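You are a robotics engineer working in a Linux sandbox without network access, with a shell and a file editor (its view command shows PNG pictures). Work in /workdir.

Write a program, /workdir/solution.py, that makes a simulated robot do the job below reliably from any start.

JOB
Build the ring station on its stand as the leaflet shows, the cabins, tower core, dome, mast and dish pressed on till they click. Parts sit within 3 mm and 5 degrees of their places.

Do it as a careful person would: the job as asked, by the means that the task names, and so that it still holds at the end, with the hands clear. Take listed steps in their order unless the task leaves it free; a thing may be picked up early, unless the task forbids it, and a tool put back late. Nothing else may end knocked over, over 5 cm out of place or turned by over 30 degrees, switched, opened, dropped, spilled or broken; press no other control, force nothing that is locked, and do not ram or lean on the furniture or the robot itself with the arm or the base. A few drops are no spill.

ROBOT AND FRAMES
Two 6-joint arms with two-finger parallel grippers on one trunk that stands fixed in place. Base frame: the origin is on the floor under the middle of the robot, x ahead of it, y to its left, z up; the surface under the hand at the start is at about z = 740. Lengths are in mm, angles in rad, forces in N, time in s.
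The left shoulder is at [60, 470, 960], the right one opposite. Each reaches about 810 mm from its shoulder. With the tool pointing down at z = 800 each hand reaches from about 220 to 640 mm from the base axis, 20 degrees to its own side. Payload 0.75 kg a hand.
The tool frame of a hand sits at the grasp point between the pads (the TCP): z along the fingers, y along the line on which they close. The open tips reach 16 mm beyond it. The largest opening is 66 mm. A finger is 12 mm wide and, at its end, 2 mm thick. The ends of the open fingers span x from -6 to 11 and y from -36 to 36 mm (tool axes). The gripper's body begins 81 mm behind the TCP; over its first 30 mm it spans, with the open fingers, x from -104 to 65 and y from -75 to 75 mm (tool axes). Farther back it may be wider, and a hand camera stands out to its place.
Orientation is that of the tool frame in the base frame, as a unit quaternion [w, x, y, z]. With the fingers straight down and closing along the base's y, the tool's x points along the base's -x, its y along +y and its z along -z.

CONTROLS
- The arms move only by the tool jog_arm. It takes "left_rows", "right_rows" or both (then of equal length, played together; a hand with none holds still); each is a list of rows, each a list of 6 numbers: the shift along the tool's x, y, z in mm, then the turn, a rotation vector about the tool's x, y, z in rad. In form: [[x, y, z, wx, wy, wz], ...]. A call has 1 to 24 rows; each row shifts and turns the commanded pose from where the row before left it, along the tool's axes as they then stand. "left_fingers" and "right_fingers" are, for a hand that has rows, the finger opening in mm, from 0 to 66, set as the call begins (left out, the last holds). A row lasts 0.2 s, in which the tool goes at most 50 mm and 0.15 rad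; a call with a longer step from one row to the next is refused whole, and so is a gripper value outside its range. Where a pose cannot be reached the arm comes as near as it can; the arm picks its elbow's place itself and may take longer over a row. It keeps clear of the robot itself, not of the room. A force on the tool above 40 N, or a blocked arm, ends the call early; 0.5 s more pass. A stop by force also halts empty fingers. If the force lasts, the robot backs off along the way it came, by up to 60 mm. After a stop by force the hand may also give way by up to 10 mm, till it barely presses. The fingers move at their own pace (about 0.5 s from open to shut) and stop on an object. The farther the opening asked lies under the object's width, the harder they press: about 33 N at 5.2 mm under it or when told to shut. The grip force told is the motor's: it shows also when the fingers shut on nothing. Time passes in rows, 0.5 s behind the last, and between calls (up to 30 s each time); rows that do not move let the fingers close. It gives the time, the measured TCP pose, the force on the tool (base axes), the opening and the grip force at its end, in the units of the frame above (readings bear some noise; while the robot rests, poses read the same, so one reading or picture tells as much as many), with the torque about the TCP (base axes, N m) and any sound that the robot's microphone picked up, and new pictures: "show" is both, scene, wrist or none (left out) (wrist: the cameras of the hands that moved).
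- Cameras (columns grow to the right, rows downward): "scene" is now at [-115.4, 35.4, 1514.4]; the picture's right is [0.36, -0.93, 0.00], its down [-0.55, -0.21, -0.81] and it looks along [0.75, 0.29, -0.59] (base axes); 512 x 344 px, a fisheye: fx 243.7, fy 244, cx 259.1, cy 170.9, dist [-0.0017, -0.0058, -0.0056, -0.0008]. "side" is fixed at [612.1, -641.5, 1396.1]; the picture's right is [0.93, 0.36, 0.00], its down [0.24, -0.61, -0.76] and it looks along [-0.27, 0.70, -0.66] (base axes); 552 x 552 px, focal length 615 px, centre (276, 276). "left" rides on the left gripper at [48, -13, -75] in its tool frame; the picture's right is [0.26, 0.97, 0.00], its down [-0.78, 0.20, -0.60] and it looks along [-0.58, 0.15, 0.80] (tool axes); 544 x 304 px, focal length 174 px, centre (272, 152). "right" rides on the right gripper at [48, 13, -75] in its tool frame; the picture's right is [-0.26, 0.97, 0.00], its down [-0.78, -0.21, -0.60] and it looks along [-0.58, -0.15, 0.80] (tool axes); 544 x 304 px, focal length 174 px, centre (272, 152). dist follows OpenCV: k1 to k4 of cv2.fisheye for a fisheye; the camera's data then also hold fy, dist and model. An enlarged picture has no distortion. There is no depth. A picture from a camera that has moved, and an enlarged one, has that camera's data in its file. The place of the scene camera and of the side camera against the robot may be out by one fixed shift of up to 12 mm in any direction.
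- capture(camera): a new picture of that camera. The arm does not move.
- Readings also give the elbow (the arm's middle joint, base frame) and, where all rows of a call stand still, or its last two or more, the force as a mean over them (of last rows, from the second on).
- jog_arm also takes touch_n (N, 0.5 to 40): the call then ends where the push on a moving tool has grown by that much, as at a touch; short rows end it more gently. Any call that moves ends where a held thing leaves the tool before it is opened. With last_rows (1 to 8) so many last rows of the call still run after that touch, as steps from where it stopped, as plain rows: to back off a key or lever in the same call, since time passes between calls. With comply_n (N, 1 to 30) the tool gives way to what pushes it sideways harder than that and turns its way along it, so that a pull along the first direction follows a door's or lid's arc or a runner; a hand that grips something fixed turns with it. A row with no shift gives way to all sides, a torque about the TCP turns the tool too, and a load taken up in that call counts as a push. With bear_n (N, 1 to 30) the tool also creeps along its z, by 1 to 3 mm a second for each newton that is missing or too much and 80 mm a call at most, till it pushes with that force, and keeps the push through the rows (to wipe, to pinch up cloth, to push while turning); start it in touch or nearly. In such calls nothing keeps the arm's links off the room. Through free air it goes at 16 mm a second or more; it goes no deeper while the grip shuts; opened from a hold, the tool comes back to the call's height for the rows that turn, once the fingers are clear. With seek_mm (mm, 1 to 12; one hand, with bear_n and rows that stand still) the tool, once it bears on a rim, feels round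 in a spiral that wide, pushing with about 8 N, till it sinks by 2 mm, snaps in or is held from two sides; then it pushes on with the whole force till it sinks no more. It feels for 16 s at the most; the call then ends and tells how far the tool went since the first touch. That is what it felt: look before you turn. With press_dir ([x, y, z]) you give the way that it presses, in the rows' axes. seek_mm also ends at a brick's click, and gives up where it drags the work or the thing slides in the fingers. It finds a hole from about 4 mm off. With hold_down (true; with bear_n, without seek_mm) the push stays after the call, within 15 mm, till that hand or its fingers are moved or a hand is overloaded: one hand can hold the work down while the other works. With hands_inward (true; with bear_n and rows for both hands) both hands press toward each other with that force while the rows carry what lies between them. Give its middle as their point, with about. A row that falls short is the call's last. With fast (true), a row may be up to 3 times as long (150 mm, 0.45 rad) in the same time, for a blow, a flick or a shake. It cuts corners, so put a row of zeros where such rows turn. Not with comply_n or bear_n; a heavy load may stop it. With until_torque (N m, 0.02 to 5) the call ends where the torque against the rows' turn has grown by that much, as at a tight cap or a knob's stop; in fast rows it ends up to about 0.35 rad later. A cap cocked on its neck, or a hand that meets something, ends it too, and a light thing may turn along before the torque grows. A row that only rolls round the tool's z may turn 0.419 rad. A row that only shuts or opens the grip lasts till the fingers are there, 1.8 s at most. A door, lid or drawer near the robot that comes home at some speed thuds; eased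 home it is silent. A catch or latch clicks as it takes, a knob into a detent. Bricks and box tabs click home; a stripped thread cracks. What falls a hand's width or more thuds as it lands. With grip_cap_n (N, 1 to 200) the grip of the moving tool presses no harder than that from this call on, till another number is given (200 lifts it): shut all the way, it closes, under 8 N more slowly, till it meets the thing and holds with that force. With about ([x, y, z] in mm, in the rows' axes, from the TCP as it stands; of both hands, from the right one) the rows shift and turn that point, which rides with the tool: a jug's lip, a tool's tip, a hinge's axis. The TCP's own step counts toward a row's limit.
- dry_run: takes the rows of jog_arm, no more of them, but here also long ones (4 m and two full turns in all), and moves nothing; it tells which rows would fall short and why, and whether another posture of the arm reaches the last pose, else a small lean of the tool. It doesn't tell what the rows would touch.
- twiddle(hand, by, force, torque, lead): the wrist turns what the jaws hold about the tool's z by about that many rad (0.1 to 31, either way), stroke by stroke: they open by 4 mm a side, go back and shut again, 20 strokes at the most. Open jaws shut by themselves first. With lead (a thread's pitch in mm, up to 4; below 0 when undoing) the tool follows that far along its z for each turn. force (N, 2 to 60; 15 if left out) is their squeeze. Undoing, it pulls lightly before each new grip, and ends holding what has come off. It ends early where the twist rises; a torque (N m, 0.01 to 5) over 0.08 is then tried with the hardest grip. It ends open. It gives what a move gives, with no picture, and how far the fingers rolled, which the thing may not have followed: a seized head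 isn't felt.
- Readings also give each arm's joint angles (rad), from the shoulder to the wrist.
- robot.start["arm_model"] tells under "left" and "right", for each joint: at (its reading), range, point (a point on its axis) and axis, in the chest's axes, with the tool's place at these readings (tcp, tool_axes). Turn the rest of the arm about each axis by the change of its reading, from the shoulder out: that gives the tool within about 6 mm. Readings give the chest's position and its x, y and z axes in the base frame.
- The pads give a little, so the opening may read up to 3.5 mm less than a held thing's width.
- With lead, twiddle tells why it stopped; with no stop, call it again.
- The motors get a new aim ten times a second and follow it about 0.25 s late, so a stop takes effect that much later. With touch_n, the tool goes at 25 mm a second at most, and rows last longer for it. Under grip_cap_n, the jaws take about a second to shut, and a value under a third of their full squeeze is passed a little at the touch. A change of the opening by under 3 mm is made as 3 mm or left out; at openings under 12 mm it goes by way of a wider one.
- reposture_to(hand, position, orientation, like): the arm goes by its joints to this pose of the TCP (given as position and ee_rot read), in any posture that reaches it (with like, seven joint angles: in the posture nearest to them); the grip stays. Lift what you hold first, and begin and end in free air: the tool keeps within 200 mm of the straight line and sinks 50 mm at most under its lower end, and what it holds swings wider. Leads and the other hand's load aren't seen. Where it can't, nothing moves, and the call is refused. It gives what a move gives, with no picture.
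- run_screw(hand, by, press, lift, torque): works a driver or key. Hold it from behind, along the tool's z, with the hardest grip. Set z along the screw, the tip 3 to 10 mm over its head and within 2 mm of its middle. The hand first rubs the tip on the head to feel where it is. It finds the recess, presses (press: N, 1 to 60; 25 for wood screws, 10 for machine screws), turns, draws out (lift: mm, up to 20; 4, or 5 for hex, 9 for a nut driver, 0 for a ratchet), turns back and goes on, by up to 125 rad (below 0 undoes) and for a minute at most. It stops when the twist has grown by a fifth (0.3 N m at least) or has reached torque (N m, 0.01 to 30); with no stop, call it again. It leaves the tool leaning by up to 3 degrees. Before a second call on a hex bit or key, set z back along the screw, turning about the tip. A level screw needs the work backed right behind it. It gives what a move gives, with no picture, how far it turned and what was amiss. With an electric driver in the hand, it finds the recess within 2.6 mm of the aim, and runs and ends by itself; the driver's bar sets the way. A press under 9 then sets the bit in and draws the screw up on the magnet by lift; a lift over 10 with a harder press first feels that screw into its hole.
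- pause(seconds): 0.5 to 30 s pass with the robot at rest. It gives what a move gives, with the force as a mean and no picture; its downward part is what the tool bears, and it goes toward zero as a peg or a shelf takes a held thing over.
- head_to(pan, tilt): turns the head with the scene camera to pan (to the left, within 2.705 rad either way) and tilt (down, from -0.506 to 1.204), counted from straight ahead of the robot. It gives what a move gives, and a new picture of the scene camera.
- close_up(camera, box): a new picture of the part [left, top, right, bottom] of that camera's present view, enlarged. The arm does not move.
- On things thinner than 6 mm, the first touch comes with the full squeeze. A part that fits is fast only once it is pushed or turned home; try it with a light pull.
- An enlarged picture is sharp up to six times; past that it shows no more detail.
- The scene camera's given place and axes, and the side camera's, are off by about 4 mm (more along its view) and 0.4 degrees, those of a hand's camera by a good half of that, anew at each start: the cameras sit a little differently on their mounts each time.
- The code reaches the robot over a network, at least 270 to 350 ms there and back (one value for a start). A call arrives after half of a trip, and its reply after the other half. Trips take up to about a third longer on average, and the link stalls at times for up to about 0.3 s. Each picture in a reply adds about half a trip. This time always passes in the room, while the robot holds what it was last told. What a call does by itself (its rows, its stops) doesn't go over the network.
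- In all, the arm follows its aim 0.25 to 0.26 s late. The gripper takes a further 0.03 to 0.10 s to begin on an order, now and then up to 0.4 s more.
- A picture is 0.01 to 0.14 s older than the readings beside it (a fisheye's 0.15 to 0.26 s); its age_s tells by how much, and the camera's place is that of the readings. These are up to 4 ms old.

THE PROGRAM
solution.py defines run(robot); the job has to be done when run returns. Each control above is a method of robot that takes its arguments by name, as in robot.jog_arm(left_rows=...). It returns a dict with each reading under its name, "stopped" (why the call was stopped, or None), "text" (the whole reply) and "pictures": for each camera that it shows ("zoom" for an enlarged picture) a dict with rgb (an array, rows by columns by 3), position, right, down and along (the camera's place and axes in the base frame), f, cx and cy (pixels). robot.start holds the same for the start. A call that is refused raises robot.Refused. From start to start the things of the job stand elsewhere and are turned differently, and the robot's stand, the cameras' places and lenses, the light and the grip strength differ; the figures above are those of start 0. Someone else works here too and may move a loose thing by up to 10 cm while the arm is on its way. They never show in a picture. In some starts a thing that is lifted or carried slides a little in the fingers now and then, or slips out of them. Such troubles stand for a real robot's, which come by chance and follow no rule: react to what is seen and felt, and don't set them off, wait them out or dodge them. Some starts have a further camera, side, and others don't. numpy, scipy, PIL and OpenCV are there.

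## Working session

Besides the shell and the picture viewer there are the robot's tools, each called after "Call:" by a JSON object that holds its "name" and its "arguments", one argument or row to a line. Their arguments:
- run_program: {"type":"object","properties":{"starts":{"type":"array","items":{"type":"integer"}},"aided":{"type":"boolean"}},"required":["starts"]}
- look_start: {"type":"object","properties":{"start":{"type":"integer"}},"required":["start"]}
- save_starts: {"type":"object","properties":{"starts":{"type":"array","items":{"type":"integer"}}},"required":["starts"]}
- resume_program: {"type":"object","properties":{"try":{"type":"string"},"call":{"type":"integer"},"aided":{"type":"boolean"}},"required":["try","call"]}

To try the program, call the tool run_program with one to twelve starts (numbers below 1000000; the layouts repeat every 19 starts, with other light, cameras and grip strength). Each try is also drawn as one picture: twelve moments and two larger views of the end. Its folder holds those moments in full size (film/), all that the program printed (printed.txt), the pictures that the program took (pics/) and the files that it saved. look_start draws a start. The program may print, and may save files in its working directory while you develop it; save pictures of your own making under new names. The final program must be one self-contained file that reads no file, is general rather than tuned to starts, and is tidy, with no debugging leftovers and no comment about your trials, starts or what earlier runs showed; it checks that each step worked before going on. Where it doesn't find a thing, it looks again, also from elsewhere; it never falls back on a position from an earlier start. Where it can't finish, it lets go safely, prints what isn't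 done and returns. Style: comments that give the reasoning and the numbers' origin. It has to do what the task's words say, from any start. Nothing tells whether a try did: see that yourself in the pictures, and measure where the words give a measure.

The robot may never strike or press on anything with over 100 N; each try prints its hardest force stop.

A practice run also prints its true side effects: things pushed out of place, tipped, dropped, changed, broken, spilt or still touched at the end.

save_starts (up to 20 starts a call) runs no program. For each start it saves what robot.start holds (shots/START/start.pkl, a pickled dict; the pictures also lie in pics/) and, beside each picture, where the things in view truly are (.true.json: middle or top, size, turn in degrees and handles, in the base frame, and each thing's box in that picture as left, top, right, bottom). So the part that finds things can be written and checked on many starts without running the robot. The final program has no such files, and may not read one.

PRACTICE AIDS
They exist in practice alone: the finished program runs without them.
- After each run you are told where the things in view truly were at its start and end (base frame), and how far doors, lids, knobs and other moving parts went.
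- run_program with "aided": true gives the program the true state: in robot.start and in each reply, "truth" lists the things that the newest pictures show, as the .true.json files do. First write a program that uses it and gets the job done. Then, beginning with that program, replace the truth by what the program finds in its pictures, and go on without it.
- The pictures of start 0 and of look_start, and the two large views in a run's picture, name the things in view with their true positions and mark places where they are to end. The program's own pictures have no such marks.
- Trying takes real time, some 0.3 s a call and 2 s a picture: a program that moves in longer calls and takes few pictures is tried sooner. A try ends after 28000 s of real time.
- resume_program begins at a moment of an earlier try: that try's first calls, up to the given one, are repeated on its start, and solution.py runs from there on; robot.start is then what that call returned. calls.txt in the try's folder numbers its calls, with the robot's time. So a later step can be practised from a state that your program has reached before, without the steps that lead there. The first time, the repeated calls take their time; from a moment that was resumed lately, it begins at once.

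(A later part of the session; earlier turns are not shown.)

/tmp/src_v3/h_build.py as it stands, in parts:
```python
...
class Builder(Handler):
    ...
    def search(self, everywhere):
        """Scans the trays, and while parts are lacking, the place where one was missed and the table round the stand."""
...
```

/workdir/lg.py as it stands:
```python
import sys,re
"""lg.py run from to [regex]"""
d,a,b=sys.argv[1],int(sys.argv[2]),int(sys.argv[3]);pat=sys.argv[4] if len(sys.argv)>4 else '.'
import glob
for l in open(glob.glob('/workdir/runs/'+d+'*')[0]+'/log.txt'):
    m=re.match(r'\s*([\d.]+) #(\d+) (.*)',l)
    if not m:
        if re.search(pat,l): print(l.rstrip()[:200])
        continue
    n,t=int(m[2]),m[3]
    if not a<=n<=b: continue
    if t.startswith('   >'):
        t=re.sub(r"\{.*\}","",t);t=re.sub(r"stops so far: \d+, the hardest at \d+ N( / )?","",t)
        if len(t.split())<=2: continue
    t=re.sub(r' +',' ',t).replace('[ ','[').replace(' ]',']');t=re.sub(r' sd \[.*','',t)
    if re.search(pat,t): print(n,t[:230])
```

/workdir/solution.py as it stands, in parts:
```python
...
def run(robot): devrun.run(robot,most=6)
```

Call:
{"name": "run_program", "arguments": {
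  "starts": [3,0,8,1,5],
  "aided": true
}}

```text
start 3: the program ran to its end; ended at 1674 s after 1091 calls; force stops 0; side effects: none; picture: runs/027_start3/film.png
truly, at the start (base frame, mm): station stand middle [368.0, -16.0, 773.0], turned 78.0 degrees; ring segment middle [578.0, 302.0, 745.0], turned -76.0 degrees; cabin middle [496.0, 162.0, 754.0], turned -90.0 degrees; ring segment middle [464.0, 290.0, 750.0], turned -72.0 degrees; cabin middle [432.0, 162.0, 754.0], turned -90.0 degrees; ring segment middle [384.0, 276.0, 750.0], turned -90.0 degrees; cabin middle [368.0, 162.0, 754.0], turned -90.0 degrees; ring segment middle [307.0, 314.0, 750.0], turned 49.0 degrees; cabin middle [304.0, 162.0, 754.0], turned -90.0 degrees; deck ring middle [420.0, -273.0, 750.0], turned -73.0 degrees; solar panel middle [491.0, -205.0, 785.0], turned -87.0 degrees; solar panel middle [496.0, -295.0, 785.0], turned -87.0 degrees; tower core middle [383.0, -185.0, 759.0], turned 61.0 degrees; dome middle [300.0, -340.0, 756.0], turned -66.0 degrees; mast middle [418.0, -217.0, 751.0], turned -139.0 degrees; radar dish middle [355.0, -272.0, 754.0], turned -73.0 degrees
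truly, at the end (base frame, mm): station stand middle [367.0, -15.0, 773.0], turned 78.0 degrees; ring segment middle [428.0, 25.0, 793.0], turned -57.0 degrees; cabin middle [383.0, 63.0, 807.0], turned -102.0 degrees; ring segment middle [407.0, -76.0, 793.0], turned -147.0 degrees; cabin middle [446.0, -31.0, 807.0], turned -12.0 degrees; ring segment middle [307.0, -55.0, 793.0], turned 123.0 degrees; cabin middle [351.0, -93.0, 807.0], turned -101.0 degrees; ring segment middle [328.0, 45.0, 793.0], turned 33.0 degrees; cabin middle [289.0, 1.0, 807.0], turned -11.0 degrees; deck ring middle [367.0, -15.0, 837.0], turned -78.0 degrees; solar panel middle [357.0, -62.0, 827.0], turned -102.0 degrees; solar panel middle [378.0, 32.0, 827.0], turned 78.0 degrees; tower core middle [367.0, -15.0, 820.0], turned -97.0 degrees; dome middle [367.0, -15.0, 854.0], turned 149.0 degrees; mast middle [367.0, -15.0, 877.0], turned -50.0 degrees; radar dish middle [367.0, -15.0, 900.0], turned 180.0 degrees
[]

start 0: the program ran to its end; ended at 1149 s after 762 calls; force stops 0; side effects: none; picture: runs/027_start0/film.png
truly, at the start (base frame, mm): station stand middle [431.0, -8.0, 773.0], turned 87.0 degrees; ring segment middle [625.0, 283.0, 745.0], turned 60.0 degrees; cabin middle [546.0, 162.0, 754.0], turned -90.0 degrees; ring segment middle [492.0, 276.0, 750.0], turned -90.0 degrees; cabin middle [482.0, 162.0, 754.0], turned -90.0 degrees; ring segment middle [434.0, 276.0, 750.0], turned -90.0 degrees; cabin middle [418.0, 162.0, 754.0], turned -90.0 degrees; ring segment middle [376.0, 276.0, 750.0], turned -90.0 degrees; cabin middle [354.0, 162.0, 754.0], turned -90.0 degrees; deck ring middle [474.0, -258.0, 750.0], turned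 -21.0 degrees; solar panel middle [537.0, -187.0, 785.0], turned -88.0 degrees; solar panel middle [540.0, -277.0, 785.0], turned -88.0 degrees; tower core middle [487.0, -167.0, 759.0], turned -118.0 degrees; dome middle [402.0, -197.0, 756.0], turned 81.0 degrees; mast middle [417.0, -249.0, 751.0], turned -97.0 degrees; radar dish middle [344.0, -210.0, 754.0], turned -17.0 degrees
truly, at the end (base frame, mm): station stand middle [432.0, -7.0, 773.0], turned 88.0 degrees; ring segment middle [481.0, -60.0, 793.0], turned -137.0 degrees; cabin middle [512.0, -10.0, 807.0], turned 178.0 degrees; ring segment middle [383.0, 46.0, 793.0], turned 43.0 degrees; cabin middle [435.0, 73.0, 807.0], turned 88.0 degrees; ring segment middle [485.0, 42.0, 793.0], turned -47.0 degrees; cabin middle [352.0, -4.0, 807.0], turned -2.0 degrees; ring segment middle [379.0, -57.0, 793.0], turned 133.0 degrees; cabin middle [429.0, -87.0, 807.0], turned -92.0 degrees; deck ring middle [432.0, -7.0, 837.0], turned 162.0 degrees; solar panel middle [433.0, 41.0, 827.0], turned -92.0 degrees; solar panel middle [430.0, -55.0, 827.0], turned 88.0 degrees; tower core middle [432.0, -7.0, 820.0], turned -48.0 degrees; dome middle [432.0, -7.0, 854.0], turned -70.0 degrees; mast middle [432.0, -7.0, 877.0], turned -78.0 degrees; radar dish middle [432.0, -7.0, 900.0], turned -150.0 degrees
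[]

start 8: the program ran to its end; ended at 1451 s after 945 calls; force stops 0; side effects: none; picture: runs/027_start8/film.png
truly, at the start (base frame, mm): station stand middle [398.0, -57.0, 773.0], turned -97.0 degrees; ring segment middle [610.0, 261.0, 745.0], turned -104.0 degrees; cabin middle [496.0, 112.0, 754.0], turned -90.0 degrees; ring segment middle [442.0, 226.0, 750.0], turned -90.0 degrees; cabin middle [432.0, 112.0, 754.0], turned -90.0 degrees; ring segment middle [384.0, 226.0, 750.0], turned -90.0 degrees; cabin middle [368.0, 112.0, 754.0], turned -90.0 degrees; ring segment middle [326.0, 226.0, 750.0], turned -90.0 degrees; cabin middle [277.0, 136.0, 754.0], turned 11.0 degrees; deck ring middle [413.0, -337.0, 750.0], turned -88.0 degrees; solar panel middle [483.0, -247.0, 785.0], turned -88.0 degrees; solar panel middle [487.0, -337.0, 785.0], turned -88.0 degrees; tower core middle [371.0, -245.0, 759.0], turned 15.0 degrees; dome middle [356.0, -303.0, 756.0], turned -90.0 degrees; mast middle [307.0, -376.0, 751.0], turned -134.0 degrees; radar dish middle [441.0, -258.0, 754.0], turned -27.0 degrees
truly, at the end (base frame, mm): station stand middle [398.0, -56.0, 773.0], turned -96.0 degrees; ring segment middle [443.0, -112.0, 793.0], turned -141.0 degrees; cabin middle [318.0, -47.0, 807.0], turned 174.0 degrees; ring segment middle [352.0, 0.0, 793.0], turned 39.0 degrees; cabin middle [389.0, -136.0, 807.0], turned 84.0 degrees; ring segment middle [454.0, -11.0, 793.0], turned -51.0 degrees; cabin middle [406.0, 23.0, 807.0], turned 83.0 degrees; ring segment middle [341.0, -101.0, 793.0], turned 129.0 degrees; cabin middle [477.0, -65.0, 807.0], turned -6.0 degrees; deck ring middle [398.0, -56.0, 837.0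], turned 114.0 degrees; solar panel middle [393.0, -104.0, 827.0], turned 84.0 degrees; solar panel middle [403.0, -8.0, 827.0], turned -96.0 degrees; tower core middle [398.0, -56.0, 820.0], turned -62.0 degrees; dome middle [398.0, -56.0, 854.0], turned 37.0 degrees; mast middle [398.0, -56.0, 877.0], turned 116.0 degrees; radar dish middle [398.0, -56.0, 900.0], turned 164.0 degrees
[]

start 1: the program ran to its end; ended at 1264 s after 833 calls; force stops 0; side effects: none; picture: runs/027_start1/film.png
truly, at the start (base frame, mm): station stand middle [433.0, -14.0, 773.0], turned -100.0 degrees; ring segment middle [622.0, 231.0, 745.0], turned -81.0 degrees; cabin middle [535.0, 174.0, 754.0], turned -87.0 degrees; ring segment middle [477.0, 285.0, 750.0], turned -87.0 degrees; cabin middle [470.0, 184.0, 754.0], turned 172.0 degrees; ring segment middle [419.0, 283.0, 750.0], turned -87.0 degrees; cabin middle [407.0, 168.0, 754.0], turned -87.0 degrees; ring segment middle [331.0, 290.0, 750.0], turned 54.0 degrees; cabin middle [343.0, 165.0, 754.0], turned -87.0 degrees; deck ring middle [478.0, -290.0, 750.0], turned 88.0 degrees; solar panel middle [546.0, -195.0, 785.0], turned -90.0 degrees; solar panel middle [546.0, -285.0, 785.0], turned -90.0 degrees; tower core middle [378.0, -162.0, 759.0], turned -106.0 degrees; dome middle [417.0, -217.0, 756.0], turned 64.0 degrees; mast middle [354.0, -180.0, 751.0], turned 171.0 degrees; radar dish middle [340.0, -316.0, 754.0], turned -173.0 degrees
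truly, at the end (base frame, mm): station stand middle [433.0, -14.0, 773.0], turned -100.0 degrees; ring segment middle [493.0, 27.0, 793.0], turned -55.0 degrees; cabin middle [419.0, -93.0, 807.0], turned -101.0 degrees; ring segment middle [392.0, 45.0, 793.0], turned 35.0 degrees; cabin middle [355.0, 0.0, 807.0], turned -10.0 degrees; ring segment middle [374.0, -55.0, 793.0], turned 125.0 degrees; cabin middle [448.0, 64.0, 807.0], turned 79.0 degrees; ring segment middle [474.0, -74.0, 793.0], turned -145.0 degrees; cabin middle [512.0, -29.0, 807.0], turned -10.0 degrees; deck ring middle [433.0, -14.0, 837.0], turned -67.0 degrees; solar panel middle [442.0, 33.0, 827.0], turned -100.0 degrees; solar panel middle [425.0, -61.0, 827.0], turned 79.0 degrees; tower core middle [433.0, -14.0, 820.0], turned -82.0 degrees; dome middle [433.0, -14.0, 854.0], turned -61.0 degrees; mast middle [433.0, -14.0, 877.0], turned 3.0 degrees; radar dish middle [433.0, -14.0, 900.0], turned 12.0 degrees
[]

start 5: the program ran to its end; ended at 1566 s after 912 calls; force stops 0; side effects: none; picture: runs/027_start5/film.png
truly, at the start (base frame, mm): station stand middle [526.0, -150.0, 773.0], turned 89.0 degrees; ring segment middle [662.0, 128.0, 745.0], turned 22.0 degrees; cabin middle [530.0, 35.0, 754.0], turned -6.0 degrees; ring segment middle [492.0, 126.0, 750.0], turned -90.0 degrees; cabin middle [482.0, 12.0, 754.0], turned -90.0 degrees; ring segment middle [434.0, 126.0, 750.0], turned -90.0 degrees; cabin middle [421.0, -6.0, 754.0], turned -78.0 degrees; ring segment middle [376.0, 126.0, 750.0], turned -90.0 degrees; cabin middle [326.0, 15.0, 754.0], turned 175.0 degrees; deck ring middle [448.0, -418.0, 750.0], turned -137.0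 degrees; solar panel middle [543.0, -354.0, 785.0], turned -90.0 degrees; solar panel middle [543.0, -444.0, 785.0], turned -90.0 degrees; tower core middle [506.0, -330.0, 759.0], turned -30.0 degrees; dome middle [401.0, -338.0, 756.0], turned -17.0 degrees; mast middle [319.0, -287.0, 746.0], turned 96.0 degrees; radar dish middle [345.0, -477.0, 754.0], turned -149.0 degrees
truly, at the end (base frame, mm): station stand middle [526.0, -150.0, 773.0], turned 88.0 degrees; ring segment middle [579.0, -101.0, 793.0], turned -47.0 degrees; cabin middle [605.0, -153.0, 807.0], turned -2.0 degrees; ring segment middle [477.0, -97.0, 793.0], turned 43.0 degrees; cabin middle [529.0, -71.0, 807.0], turned -92.0 degrees; ring segment middle [575.0, -203.0, 793.0], turned -137.0 degrees; cabin middle [446.0, -147.0, 807.0], turned 178.0 degrees; ring segment middle [473.0, -200.0, 793.0], turned 133.0 degrees; cabin middle [523.0, -230.0, 807.0], turned -92.0 degrees; deck ring middle [464.0, -152.0, 811.0], turned -84.0 degrees; solar panel middle [543.0, -354.0, 785.0], turned -90.0 degrees; solar panel middle [543.0, -444.0, 785.0], turned -90.0 degrees; tower core middle [526.0, -150.0, 820.0], turned 148.0 degrees; dome middle [476.0, -397.0, 756.0], turned -57.0 degrees; mast middle [352.0, -117.0, 746.0], turned 161.0 degrees; radar dish middle [345.0, -477.0, 754.0], turned -149.0 degrees
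['1 deck not fitted', '1 dome not fitted', '1 mast not fitted', '1 dish not fitted', '2 panel not fitted']
```

```bash
cd /workdir; for s in 3 0 8 1 5; do echo == $s; python3 lg.py 027_start$s 0 2000 'TROUBLE|undone|end cpu'; done; python3 lg.py 027_start5 560 920 | cut -c1-190 | head -150
```

```text
== 3
648 TROUBLE the mast was not caught
680 TROUBLE the mast was not caught
834 TROUBLE the tray came up with the panel
1010 TROUBLE the panel would not go on
1091 undone []
1091 end cpu 100 mem 296
== 0
762 undone []
762 end cpu 68 mem 295
== 8
281 TROUBLE the segment has moved
835 TROUBLE something keeps the hand from the panel
945 undone []
945 end cpu 84 mem 297
== 1
833 undone []
833 end cpu 67 mem 287
== 5
271 TROUBLE the segment has moved
628 TROUBLE stopped in row 15 (right hand): the held thing left the tool; the commanded pose is now the measured one
628 TROUBLE the deck slipped out
654 TROUBLE the deck is not where it was
799 TROUBLE the deck is not where it was
909 TROUBLE the deck is not where it was
912 undone ['1 deck not fitted', '1 dome not fitted', '1 mast not fitted', '1 dish not fitted', '2 panel not fitted']
912 end cpu 208 mem 308
560 lowered 4.5 [-0.09 0.44 -4.72 0.03 -0.26 -0.3] [-5.3 -3.6 2.6]
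561 lowered 3.0 [-0.32 -0.43 -4.01 -0.13 -0.18 -0.14] [1.3 1.9 3.1]
562 pressed 8 [-0.25 -0.21 -1.49 0.15 0.06 -0.04] [2.2 0.8 10.8]
563  > reposture_to heard: snap
563 pressed 12 [-1.05 -0.26 -0.81 -0.06 0.38 0.08] [9.9 4.8 16.1]
564 relaxed [0.1 -0.65 -0.78 0.26 0.18 -0.59] [-8.5 -6.6 2.8] true [-0.9 -0.1 -1.2] t 0
567 station match 0.79 n 113 [-0.12 0.61 0.84 0.28 -0.43 0.5]
567 placed cabin clicked match 0.92 n 362 [0.57 0.02 0.14 -0.51 -0.5 0.02] true [-0.9 1.2 -0.6] t 0
567 == checkpoint core 8 cpu 54
571 inspect core match 0.53 n 299 [-1.98 1.44 -0.2] tilt 89.8
571 pick right core cost 4.6 lean 28 width 28 skew [0. 0. 0.] [506.71 -335.63 754.44] 
575 second match 0.00 n 0 [0. 0. 0.]
580 at grasp [-0.04 0.38 0.44 0.4 -0.04 0.03] [-5.4 -0.4 2.8]
581 gripped 26.5
583 tray match 0.55 n 164 [-3.55 2.07 -0.61 -0.03 -0.08 -0.03]
584 held match 0.49 n 302 [0.21 0.02 -0.08 -0.15 -0.02 -0.19] true [2. -0.6 0.5] t 90
587 held match 0.77 n 301 [0.4 0.1 -0.35 -0.26 0.09 -0.18] true [-0.5 0.6 -1.1] t 1
588 station match 0.74 n 159 [-0.87 -0.12 0.34 -0.13 0. 0.33]
594 held match 0.79 n 302 [0.01 -0.05 0.06 0.01 0.08 0.06] true [-0.8 -0.9 -0.6] t 0
594 station match 0.81 n 151 [0.55 0.74 0.8 0.17 -0.15 0.33]
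594 miss [-0.63 0.57 2.04 0.24 0.18 0.32]
596 lined up [0.08 -0.19 0.01 -0.02 -0.01 0.32] true [-0.3 -0.6 -1.1] t 1
597 lowered 15.0 [0.43 0.04 -13.76 0.07 -0.14 0.3] [-5.7 -7.7 2.7]
598 lowered 12.5 [0.46 0.24 -12.08 0.06 -0.15 0.39] [-3.4 -5.6 4.1]
599 lowered 9.5 [-0.29 0.15 -9.66 0.13 0.16 0.27] [-1.6 -3.9 2.5]
600 lowered 6.0 [0.06 -0.04 -6.38 0.24 0.03 0.1] [-2.9 -4.3 3.9]
601 lowered 3.0 [-0.11 -0.14 -3.36 0.14 0.07 0.08] [-2.5 -3.9 3.4]
602 pressed 8 [-0.58 -0.39 -0.27 0.17 0.09 -0.18] [1. 3.7 8.3]
603 pressed 12 [-0.92 -0.4 -0.03 0.59 0.03 -0.36] [-5.8 -7.9 17.3]
604  > reposture_to heard: snap
604 pressed 16 [-0.88 -0.07 0.97 0.51 0.08 -0.19] [-0.8 2. 19.2]
605 relaxed [-0.57 0.01 0.65 0.58 0.1 -0.18] [-6.9 -7.7 5.2] true [-0.1 -0.6 0.] t 0
608 station match 0.77 n 104 [0.65 0.3 0.39 -0.36 -0.1 0.21]
608 placed core clicked match 0.70 n 289 [-0.15 0.04 0.11 0.19 0.34 0.19] true [0. 0. 0.5] t 0
608 == checkpoint deck 9 cpu 58
612 inspect deck match 0.97 n 369 [-0.13 0.26 0.59] tilt 0.2
612 pick right deck cost 0.7 lean 14 width 50 skew [0. 0. 0.] [443.85 -422.24 747.93] 
616 second match 0.99 n 380 [0.02 0.09 -0.03]
619 at grasp [-0.33 0.18 0.38 0.2 0.07 0.01] [-0.6 -0.2 2.6]
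620 gripped 47.6
622 tray match 0.74 n 225 [-2.07 1.34 -0.35 -0.34 -0.3 -0.28]
623 held match 0.96 n 288 [0.12 -0.12 0.17 0.16 -0.02 -0.25] true [1.8 -2. -0.3] t 0
627 held match 0.87 n 303 [-0.46 0.05 4.81 -0.32 2.84 0.22] true [0.2 -1.5 -4.8] t 3
628  > jog_arm stopped in row 15 (right hand): the held thing left the tool; the commanded pose is now the measured one
628 TROUBLE stopped in row 15 (right hand): the held thing left the tool; the commanded pose is now the measured one
628 TROUBLE the deck slipped out
639 station match 0.64 n 338 [1.69 -0.1 -0.26 0.21 -0.21 -0.39]
644 station match 0.70 n 321 [-0.1 0.17 -0.45 -0.01 0.24 0.08]
644 placed core clicked match 0.54 n 557 [0.03 0.02 -0.57 0.73 -0.2 -0.11] true [0. 0. 0.5] t 0
644 placed cabin clicked match 0.66 n 395 [0.39 -0.74 -0.09 -1.48 -0.46 1.67] true [0. 0. 0.5] t 0
644 placed cabin clicked match 0.68 n 500 [-0.06 -0.21 0.09 0.24 0.05 -0.01] true [0. 0. 0.5] t 0
644 placed cabin clicked match 0.70 n 550 [-0.23 0.05 0.26 0.59 0.14 -0.11] true [0. 0. 0.5] t 0
644 placed cabin clicked match 0.81 n 803 [0.01 -0.06 0.21 0.44 0.05 -0.29] true [0. 0. 0.5] t 0
644 placed segment match 0.81 n 303 [0.05 -0.14 0.27 -0.42 -1.14 -0.47] true [0. 0. 0.5] t 0
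644 placed segment match 0.90 n 561 [-0.06 -0.24 0.26 0.02 -1.03 0.] true [0. 0. 0.5] t 0
644 placed segment match 0.88 n 361 [-0.19 0.22 0.24 -0.17 -0.25 -0.16] true [0. 0. 0.5] t 0
644 placed segment match 0.88 n 511 [-0.15 -0.02 0.23 0.02 -0.62 -0.06] true [0. 0. 0.5] t 0
650 scan 6 [('dish', 0.73), ('mast', 0.76), ('dome', 0.85), ('pane', 0.78), ('pane', 0.75), ('deck', 0.42)]
650 == checkpoint deck 9 cpu 64
654 inspect deck match 0.39 n 133 [4.06 -17.3 1.64] tilt 0.8
654 TROUBLE the deck is not where it was
667 station match 0.64 n 333 [1.77 -0.39 -0.2 0.26 -0.23 -0.41]
672 station match 0.69 n 317 [0.35 -0.15 -0.27 -0.02 0.21 0.11]
672 placed core clicked match 0.53 n 558 [-0.08 -0.03 -0.51 0.54 -0.11 -0.51] true [0. 0. 0.5] t 0
672 placed cabin clicked match 0.67 n 395 [0.22 -0.76 -0.1 -1.49 -0.17 1.25] true [0. 0. 0.5] t 0
672 placed cabin clicked match 0.68 n 500 [0.07 -0.2 0.14 0.08 0.22 -0.09] true [0. 0. 0.5] t 0
672 placed cabin clicked match 0.70 n 551 [-0.25 -0. 0.29 0.54 0.22 -0.19] true [0. 0. 0.5] t 0
672 placed cabin clicked match 0.81 n 807 [0.01 -0.11 0.26 0.4 0.05 -0.26] true [0. 0. 0.5] t 0
672 placed segment match 0.83 n 307 [-0.18 -0.07 0.37 -0.29 -0.87 -0.42] true [0. 0. 0.5] t 0
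672 placed segment match 0.90 n 562 [-0.04 -0.19 0.38 -0.09 -0.92 0.04] true [0. 0. 0.5] t 0
672 placed segment match 0.88 n 361 [-0.21 0.15 0.32 -0.08 -0.37 -0.12] true [0. 0. 0.5] t 0
672 placed segment match 0.87 n 496 [-0.1 -0.03 0.27 -0.01 -0.92 -0.08] true [0. 0. 0.5] t 0
678 scan 5 [('dish', 0.73), ('mast', 0.76), ('dome', 0.85), ('pane', 0.78), ('pane', 0.75)]
687 scan 5 [('dish', 0.73), ('mast', 0.76), ('dome', 0.85), ('pane', 0.78), ('pane', 0.75)]
695 scan 5 [('dish', 0.73), ('mast', 0.76), ('dome', 0.85), ('pane', 0.78), ('pane', 0.75)]
701 scan 6 [('dish', 0.73), ('mast', 0.76), ('dome', 0.85), ('pane', 0.78), ('pane', 0.75), ('deck', 0.44)]
701 == checkpoint deck 9 cpu 85
705 inspect mast match 0.82 n 317 [0.07 0.07 0.1] tilt 95.2
705 pick right mast cost 9.8 lean 13 width 9.6 skew [0. 0. 0.] [320.37 -286.47 742.52] relay
709 second match 0.81 n 330 [0.02 -0.31 -0.21]
714 at grasp [-0.19 -0.19 0.23 -0.01 -0.17 0.06] [3.2 3.6 -4.4]
715 gripped 8.5
717 held match 0.81 n 308 [-0.13 -0.09 -0.17 -0. 0.39 -0.01] true [0.6 -2.7 0.3] t 95
720 held match 0.87 n 308 [-0.02 -0.01 -0.06 0. -0.01 -0.02] true [0. -1.4 0.6] t 96
723 set down mast [-0.88 -1.06 0.01 -0.32 0.15 -0.28]
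725 == checkpoint deck 9 cpu 101
729 inspect mast match 0.87 n 319 [-0.04 -0.05 -0.47] tilt 95.2
729 pick right mast cost 13.3 lean 13 width 9.6 skew [0. 0. 0.] [350.61 -179.13 741.97] relay
733 second match 0.89 n 339 [0.09 0.18 0.12]
736 at grasp [-0.17 0.22 0.03 -0.14 -0.21 0.34] [-3.3 -3.9 2.4]
737 gripped 8.5
739 held match 0.87 n 331 [0.56 -0.16 -0.89 -0.08 0.47 -0.07] true [0.3 -2.3 1.1] t 95
742 held match 0.86 n 326 [-0.02 0.01 0.02 -0.01 -0.04 0.01] true [-0.2 -2. 0.] t 96
745 set down mast [-1.53 0.26 0.23 -0.09 0.04 -0.21]
747 == checkpoint deck 9 cpu 116
751 inspect dome match 1.00 n 258 [0.05 0.08 0.72] tilt 0.3
751 pick right dome cost 5.9 lean 14 width 34 skew [0. 0. 0.] [397.36 -342.11 748.08] relay
754 second match 1.00 n 279 [-0.06 0.02 -0.39]
758 at grasp [-0.57 0.14 0.12 0.2 -0.01 -0.31] [4.3 1.1 -6.1]
759 gripped 32.2
761 tray match 0.78 n 175 [-0.34 0.59 0.02 -0.29 0.13 -0.27]
762 held match 0.95 n 251 [-0.05 -0.12 0.11 0. 0.16 0.36] true [1.5 -1.7 -0.2] t 1
765 held match 0.94 n 251 [-0.04 -0.02 0.17 -0.06 -0.14 0.01] true [1.6 -1.6 -0.9] t 0
768 set down dome [-1.5 0.07 -0.63 -0.17 0.33 -0.33]
770 == checkpoint deck 9 cpu 131
774 inspect dome match 1.00 n 203 [-0.01 0.07 1.] tilt 0.2
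774 pick right dome cost 9.9 lean 14 width 34 skew [0. 0. 0.] [470.27 -400.01 748.35] relay
778 second match 0.93 n 210 [0.16 -0.28 -0.54]
782 at grasp [-1.29 -0.08 0.01 -0.32 0.15 -0.22] [2.9 0.1 2.7]
783 gripped 32.4
785 tray match 0.79 n 167 [0.06 -0.06 0.3 0.07 0.07 -0.25]
786 held match 0.94 n 252 [-0.44 -0.12 -0.31 -0.05 -0.34 0.02] true [2.7 -1.9 0.1] t 0
789 held match 0.93 n 252 [0.01 0.01 -0. -0.02 0.08 0.01] true [1.8 -1.9 -1.] t 1
793 set down dome [-2.16 0.42 -0.26 0.02 0.62 -0.17]
795 == checkpoint deck 9 cpu 146
799 inspect deck match 0.50 n 66 [18.96 10.82 -0.07] tilt 175.1
799 TROUBLE the deck is not where it was
812 station match 0.68 n 336 [1.65 -0.14 0.27 0.24 -0.27 -0.41]
817 station match 0.72 n 317 [0.07 0.04 -0.27 0. 0.17 0.09]
817 placed core clicked match 0.53 n 555 [-0.13 0.09 -0.38 0.51 0.07 -0.01] true [0. 0. 0.5] t 0
817 placed cabin clicked match 0.66 n 393 [0.25 -0.81 -0.17 -1.41 -0.2 1.46] true [0. 0. 0.5] t 0
817 placed cabin clicked match 0.69 n 498 [0.14 -0.2 0.2 0.06 0.07 -0.12] true [0. 0. 0.5] t 0
817 placed cabin clicked match 0.72 n 553 [-0.26 -0.04 0.28 0.15 0.23 -0.05] true [0. 0. 0.5] t 0
817 placed cabin clicked match 0.81 n 806 [-0.01 -0.08 0.2 0.41 -0.03 -0.26] true [0. 0. 0.5] t 0
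817 placed segment match 0.81 n 309 [-0.08 -0.11 0.27 -0.65 -1.06 -0.7] true [0. 0. 0.5] t 0
817 placed segment match 0.90 n 565 [-0.07 -0.17 0.28 0.01 -0.74 -0.] true [0. 0. 0.5] t 0
817 placed segment match 0.88 n 365 [-0.3 0.18 0.4 -0.17 -0.27 -0.11] true [0. 0. 0.5] t 0
817 placed segment match 0.85 n 494 [-0.12 -0.03 0.31 0.07 -1.07 -0.11] true [0. 0. 0.5] t 0
826 scan 5 [('dish', 0.73), ('pane', 0.78), ('pane', 0.75), ('dome', 0.85), ('mast', 0.73)]
833 scan 5 [('dish', 0.73), ('pane', 0.78), ('pane', 0.75), ('dome', 0.85), ('mast', 0.73)]
841 scan 5 [('dish', 0.73), ('pane', 0.78), ('pane', 0.75), ('dome', 0.85), ('mast', 0.73)]
847 scan 5 [('dish', 0.73), ('pane', 0.78), ('pane', 0.75), ('dome', 0.85), ('mast', 0.73)]
856 scan 6 [('dish', 0.73), ('pane', 0.78), ('pane', 0.75), ('dome', 0.85), ('mast', 0.73), ('deck', 0.53)]
856 == checkpoint deck 9 cpu 167
862 inspect mast match 0.84 n 330 [-0.1 -0.12 -0.26] tilt 95.7
862 pick right mast cost 9.0 lean 14 width 9.6 skew [0. 0. 0.] [351.12 -180.12 742.19] relay
865 second match 0.89 n 336 [0.01 0.02 -0.19]
871 at grasp [-0.26 -0.58 -0.18 -0.37 0.09 0.09] [-1.5 -2. 3.1]
872 gripped 8.5
874 held match 0.87 n 331 [0.55 -0.13 -1.01 -0.1 -0.05 -0.04] true [0.3 -2.7 1.5] t 95
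877 held match 0.84 n 326 [-0.01 -0.01 0.04 -0.01 -0.04 0.01] true [-0.7 -2.2 0.8] t 96
880 set down mast [-0.12 0.56 0.08 0.01 0.08 -0.19]
882 == checkpoint deck 9 cpu 180
886 inspect mast match 0.87 n 320 [0.03 -0.09 -0.73] tilt 95.2
886 pick right mast cost 13.3 lean 13 width 9.6 skew [0. 0. 0.] [349.9 -120.34 741.72] relay
889 second match 0.88 n 336 [0.13 0.42 0.22]
894 at grasp [-1.09 -1.36 -1.71 -0.53 0.27 -0.15] [6.1 8.8 -5.]
895 gripped 8.5
897 held match 0.88 n 333 [2.89 0.14 -1.88 0.06 0.26 0.54] true [-0. -4. 2.8] t 95
900 held match 0.86 n 316 [-0.02 -0.05 0.02 0.02 -0.03 -0.09] true [-0.7 -1.4 0.] t 97
```

View /workdir/runs/027_start5/film.png

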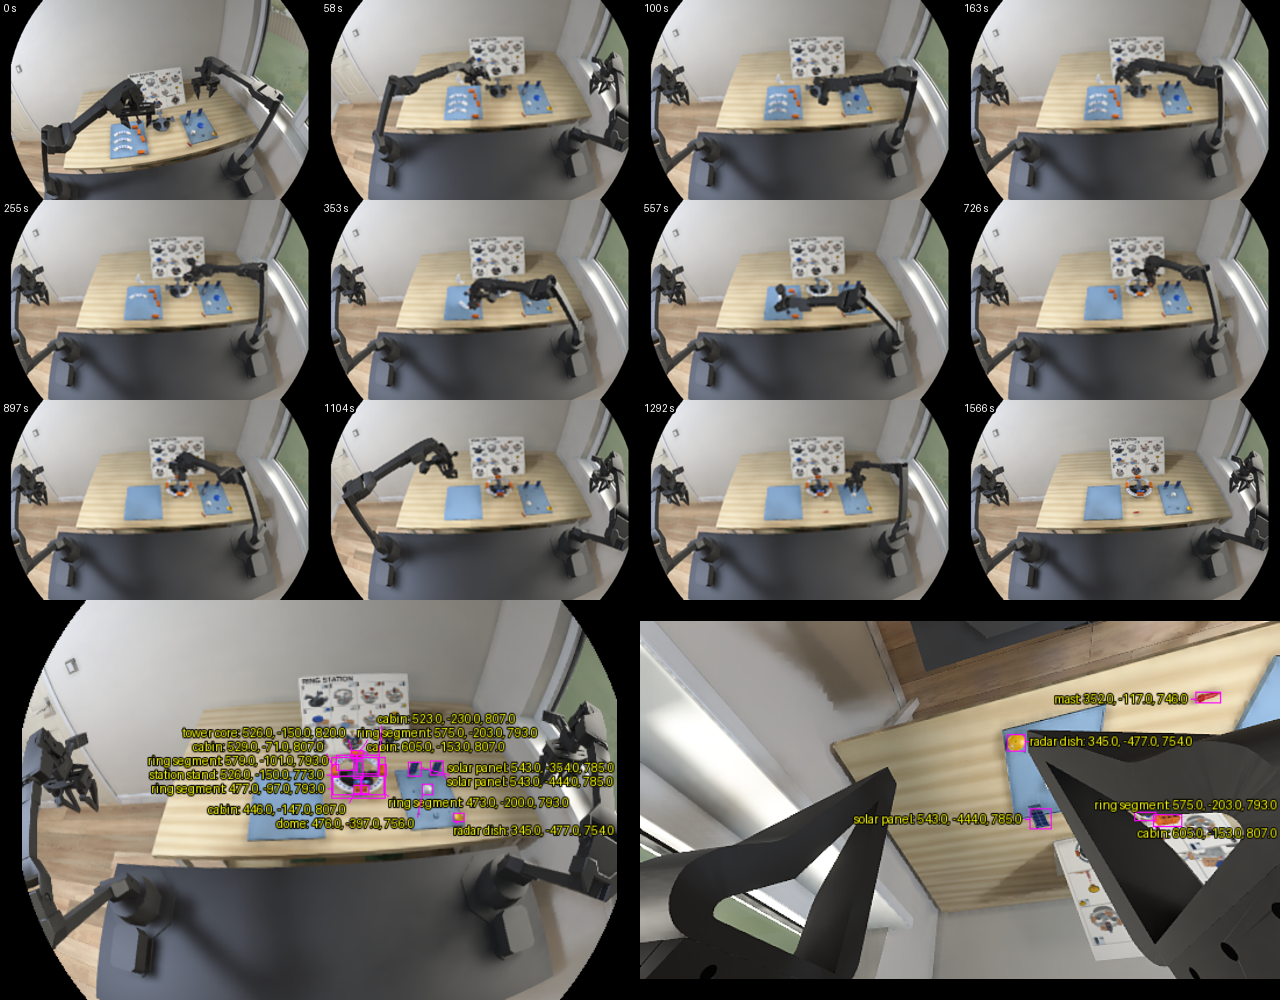

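```bash
cd /workdir; cat lg.py; ls runs | tr '\n' ' '; python3 - <<'EOF'
import glob,re,subprocess,numpy as np
for d in sorted(glob.glob('/workdir/runs/0[12][0-9]_start*')):
    n=d.split('/')[-1]
    if int(n[:3])<18: continue
    out=subprocess.run(['python3','lg.py',n,'0','3000'],capture_output=True,text=True).stdout.split('\n')
    kind=None;prev=''
    for l in out:
        m=re.search(r'pick \w+ (\w+)',l)
        if m: kind=m.group(1)
        m=re.search(r'held match ([\d.]+) n \d+ \[([^\]]*)\]',l)
        if m:
            v=np.array(m.group(2).split(),float)
            if np.linalg.norm(v[:3])>3.2 or np.linalg.norm(v[3:])>6: print(n,kind,l[:110],'| prev',prev[:22])
        if 'left the tool' in l and 'TROUBLE' in l: print(n,kind,l[:60])
        prev=l
EOF
```

```text
import sys,re
"""lg.py run from to [regex]"""
d,a,b=sys.argv[1],int(sys.argv[2]),int(sys.argv[3]);pat=sys.argv[4] if len(sys.argv)>4 else '.'
import glob
for l in open(glob.glob('/workdir/runs/'+d+'*')[0]+'/log.txt'):
    m=re.match(r'\s*([\d.]+) #(\d+) (.*)',l)
    if not m:
        if re.search(pat,l): print(l.rstrip()[:200])
        continue
    n,t=int(m[2]),m[3]
    if not a<=n<=b: continue
    if t.startswith('   >'):
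        t=re.sub(r"\{.*\}","",t);t=re.sub(r"stops so far: \d+, the hardest at \d+ N( / )?","",t)
        if len(t.split())<=2: continue
    t=re.sub(r' +',' ',t).replace('[ ','[').replace(' ]',']');t=re.sub(r' sd \[.*','',t)
    if re.search(pat,t): print(n,t[:230])
002_start0 003_start0 004_start0 005_start1 005_start4 005_start8 006_start0 006_start3 006_start8 007_start0 007_start1 007_start2 007_start3 007_start4 007_start5 007_start6 007_start7 007_start8 007_start9 008_start1 009_start1 010_start2 011_start2 012_start2 013_start0 014_start3 014_start4 015_start0 016_start0 017_start0 017_start3 017_start6 017_start8 018_start8 019_start8 020_start8 021_start8 022_start2 022_start4 022_start5 022_start6 022_start8 022_start9 023_start5 024_start1 024_start3 024_start4 024_start6 024_start7 024_start8 025_start1 025_start4 025_start5 025_start6 025_start7 025_start9 026_start2 026_start3 026_start4 026_start6 026_start7 026_start9 027_start0 027_start1 027_start3 027_start5 027_start8 022_start2 segment 170 held match 0.85 n 287 [-1.32 1.11 5.09 -2.95 1.5 -1.42] | prev 164 gripped 15.6
022_start2 deck 567 held match 0.85 n 321 [-0.55 0.09 6.04 -0.22 2.68 0.57] | prev 562 gripped 47.3
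022_start2 dish 701 held match 0.94 n 422 [3.74 0.46 0.6 -1.5 0.96 -0.74] | prev 696 gripped 34.5
022_start2 panel 740 held match 0.79 n 254 [3.17 -0.81 -2.11 1.82 -0.85 0.7] | prev 735 gripped 1.8
022_start4 segment 157 held match 0.89 n 316 [-0.59 -0.1 2.66 -0.48 -17.64 -2.13] | prev 153 gripped 16.2
022_start4 segment 226 held match 0.74 n 334 [-5.94 -0.37 -7.42 2.65 -40. 1.49] | prev 222 gripped 16.3
022_start4 cabin 372 held match 0.76 n 500 [-3.09 -0.1 -0.17 0.21 -7.21 -0.] | prev 368 gripped 41.1
022_start5 segment 242 held match 0.93 n 353 [8.07 0.75 5.85 -5.29 0.06 6.75] | prev 238 gripped 16.6
022_start5 segment 268 TROUBLE stopped in row 7 (right hand): the held thing le
022_start6 segment 207 held match 0.93 n 363 [0.47 0.05 -6.9 -0.37 14.39 -0.55] | prev 203 gripped 16.5
022_start6 segment 231 held match 0.93 n 366 [-0.36 0.43 -7.75 0.18 16.61 0.03] | prev 227 gripped 16.5
022_start6 segment 257 held match 0.93 n 362 [-0.47 0.5 -7.64 0.97 18.17 0.3] | prev 253 gripped 16.5
022_start6 panel 850 held match 0.85 n 244 [-2. -0.85 8.41 -0.53 0.47 0.22] | prev 846 gripped 2.0
022_start8 cabin 424 held match 0.94 n 500 [-0.55 -0.67 -0.69 2.9 -5.68 0.11] | prev 420 gripped 41.2
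022_start8 panel 681 held match 0.76 n 237 [0.9 -0.58 7.47 -0.01 1.14 -0.92] | prev 676 gripped 1.8
022_start8 panel 684 held match 0.78 n 240 [-1.1 -0.21 4.05 -0.36 0.08 0.38] | prev 681 held match 0.76 n 
022_start9 segment 204 held match 0.82 n 307 [1.56 -0.74 -10.15 0.47 -19.76 0.53] | prev 200 gripped 16.5
025_start1 panel 762 held match 0.73 n 171 [-3.45 -0.93 7.23 -0.05 -0.31 -0.49] | prev 758 tray match 0.77 n 
025_start1 panel 772 held match 0.78 n 193 [-2.58 -0.3 3.54 -0.76 -0.94 0.04] | prev 766 station match 0.69
025_start4 cabin 366 held match 0.80 n 500 [-3.21 -0.55 0.87 1.8 -8.25 0.48] | prev 362 gripped 41.1
025_start4 panel 759 held match 0.82 n 285 [3.74 -0.77 7.41 -0.64 4.91 0.48] | prev 756 tray match 0.72 n 
025_start5 segment 251 held match 0.93 n 335 [5.34 -0.54 4.31 -0.49 0.2 1.37] | prev 247 gripped 16.8
025_start5 panel 738 held match 0.79 n 208 [-1.76 -0.83 7.07 -0.31 0.34 -0.86] | prev 734 tray match 0.80 n 
025_start5 panel 741 held match 0.81 n 219 [-0.96 -0.31 3.54 -0.99 0.09 1.43] | prev 738 held match 0.79 n 
025_start5 panel 782 held match 0.70 n 90 [-2.21 -1.32 6.03 -1.06 0.31 2.61] | prev 779 tray match 0.74 n 
025_start5 panel 792 held match 0.75 n 89 [-1.37 -0.34 3.64 -0.25 -0.03 0.48] | prev 786 station match 0.79
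025_start6 segment 219 held match 0.86 n 317 [-1.55 0.96 -6.09 -2.59 -11.13 -2.49] | prev 215 gripped 16.5
025_start6 segment 222 held match 0.85 n 298 [1.01 -0.41 -11.22 1.3 -24.11 1.17] | prev 219 held match 0.86 n 
025_start6 segment 226 held match 0.77 n 253 [-0.87 1.74 13.21 0.06 33.33 -3.95] | prev 222 held match 0.85 n 
025_start6 cabin 291 held match 0.82 n 500 [-2.71 1.33 1.95 -2.21 -2.59 -0.09] | prev 287 gripped 19.4
025_start7 segment 253 held match 0.87 n 378 [13.11 -0.41 1.49 -0.19 39.02 4.26] | prev 248 gripped 16.4
025_start7 segment 284 held match 0.84 n 315 [-2.05 -0.31 -3.55 0.88 -18.91 1.89] | prev 279 gripped 16.4
025_start9 segment 229 held match 0.78 n 304 [1.16 -0.52 -8.59 0.18 -17.09 0.23] | prev 225 gripped 16.5
025_start9 segment 233 held match 0.68 n 283 [-0.71 0.96 11.78 -0.81 31.75 -1.64] | prev 229 held match 0.78 n 
025_start9 segment 237 held match 0.84 n 318 [-0.01 0.12 -13.21 0.31 -29.4 -0.35] | prev 233 held match 0.68 n 
026_start2 cabin 524 held match 0.87 n 500 [-2.95 0.17 2.21 0.08 0.7 -0.39] true [-1.4 -0.5 -4.8] t 0 | prev 519 gripped 41.1
026_start3 cabin 316 held match 0.72 n 496 [-3.62 0.97 2.88 -1.26 -5.37 1.4] true [0.4 0.4 -0.6] t 0 | prev 312 gripped 19.3
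026_start3 mast 719 held match 0.74 n 269 [2.38 0.1 -2.73 0.49 1.67 0.56] true [0.4 -0.6 -0.2] t 1 | prev 716 tray match 0.77 n 
026_start3 panel 845 held match 0.68 n 125 [0.57 0.03 3.53 -0.45 1.56 0.22] true [-1.7 -1.9 0.8] t 2 | prev 841 miss [-1.68 -1.71 
026_start3 panel 849 held match 0.53 n 129 [0. -0.48 -0.71 -2.23 -0.15 6.47] true [-0.7 -1.8 4.5] t 4 | prev 845 miss [-0.76 -1.11 
026_start3 panel 870 held match 0.61 n 199 [20.67 -2.96 0.63 4.54 21.28 1.06] true [-1.9 -3.6 4.3] t 7 | prev 866 miss [-1.55 -2.38 
026_start3 panel 874 held match 0.52 n 47 [-22.24 -10.04 -10.36 2.33 -14.14 6.79] true [3.1 -2.7 5.5] t 20 | prev 870 miss [3.6 -17.56 0
026_start3 panel 878 held match 0.77 n 205 [10.79 -4.43 -7.45 3.12 17.56 -6.86] true [14.4 8.9 5.3] t 12 | prev 874 miss [31.56 26.05 
026_start6 panel 852 held match 0.48 n 199 [-0.09 1.86 3.28 -4.61 0.99 3.47] true [0.1 -0.2 1.1] t 0 | prev 846 station match 0.78
026_start6 panel 856 held match 0.78 n 111 [-0.18 -1.88 -2.61 4.5 -0.99 -3.3] true [-0.2 -1.1 4.2] t 4 | prev 852 miss [-1.14 2.89 4
026_start6 panel 860 held match 0.41 n 205 [2.06 1.14 1.44 -4. 1.85 6.71] true [0.1 -0.7 1.3] t 0 | prev 856 miss [0.42 -2.23 -
026_start6 panel 864 held match 0.71 n 110 [-2.02 -1.11 -1.33 3.95 -1.79 -6.65] true [-0. -1. 2.9] t 3 | prev 860 miss [-2.86 0.68 0
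026_start7 segment 253 held match 0.89 n 314 [4.28 -1.04 4.79 -3.99 0.42 3.14] true [1.8 6.6 -0.9] t 1 | prev 249 gripped 16.4
026_start9 core 555 TROUBLE stopped in row 9 (right hand): the held thing le
027_start0 deck 504 held match 0.90 n 280 [0.33 0.04 3.88 0.51 -1.09 0.12] true [-0.6 2. -4.6] t 1 | prev 500 held match 0.92 n 
027_start1 segment 186 held match 0.91 n 417 [1.98 1.88 4.2 -1.44 -3.4 3.01] true [4.4 -4.8 -1.] t 4 | prev 181 held match 0.90 n 
027_start3 dome 609 held match 0.96 n 253 [-0.81 -0.32 -0.53 1.05 -7.18 0.71] true [0.6 -0.1 -0.1] t 1 | prev 608 tray match 0.69 n 
027_start3 panel 866 held match 0.68 n 135 [3.9 2.2 -0.34 -1.71 2.08 -0.72] true [0. -0.5 4.3] t 0 | prev 865 tray match 0.76 n 
027_start5 segment 213 held match 0.91 n 311 [1.86 1.41 3.2 -0.03 -1.98 3.11] true [0.9 2.2 -2.5] t 4 | prev 210 held match 0.93 n 
027_start5 segment 251 held match 0.85 n 340 [7.27 0.3 7.26 -3.52 0.48 3.57] true [3. 3.3 -2.3] t 1 | prev 249 gripped 17.0
027_start5 deck 627 held match 0.87 n 303 [-0.46 0.05 4.81 -0.32 2.84 0.22] true [0.2 -1.5 -4.8] t 3 | prev 623 held match 0.96 n 
027_start5 deck 628 TROUBLE stopped in row 15 (right hand): the held thing l
027_start5 mast 897 held match 0.88 n 333 [2.89 0.14 -1.88 0.06 0.26 0.54] true [-0. -4. 2.8] t 95 | prev 895 gripped 8.5
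```

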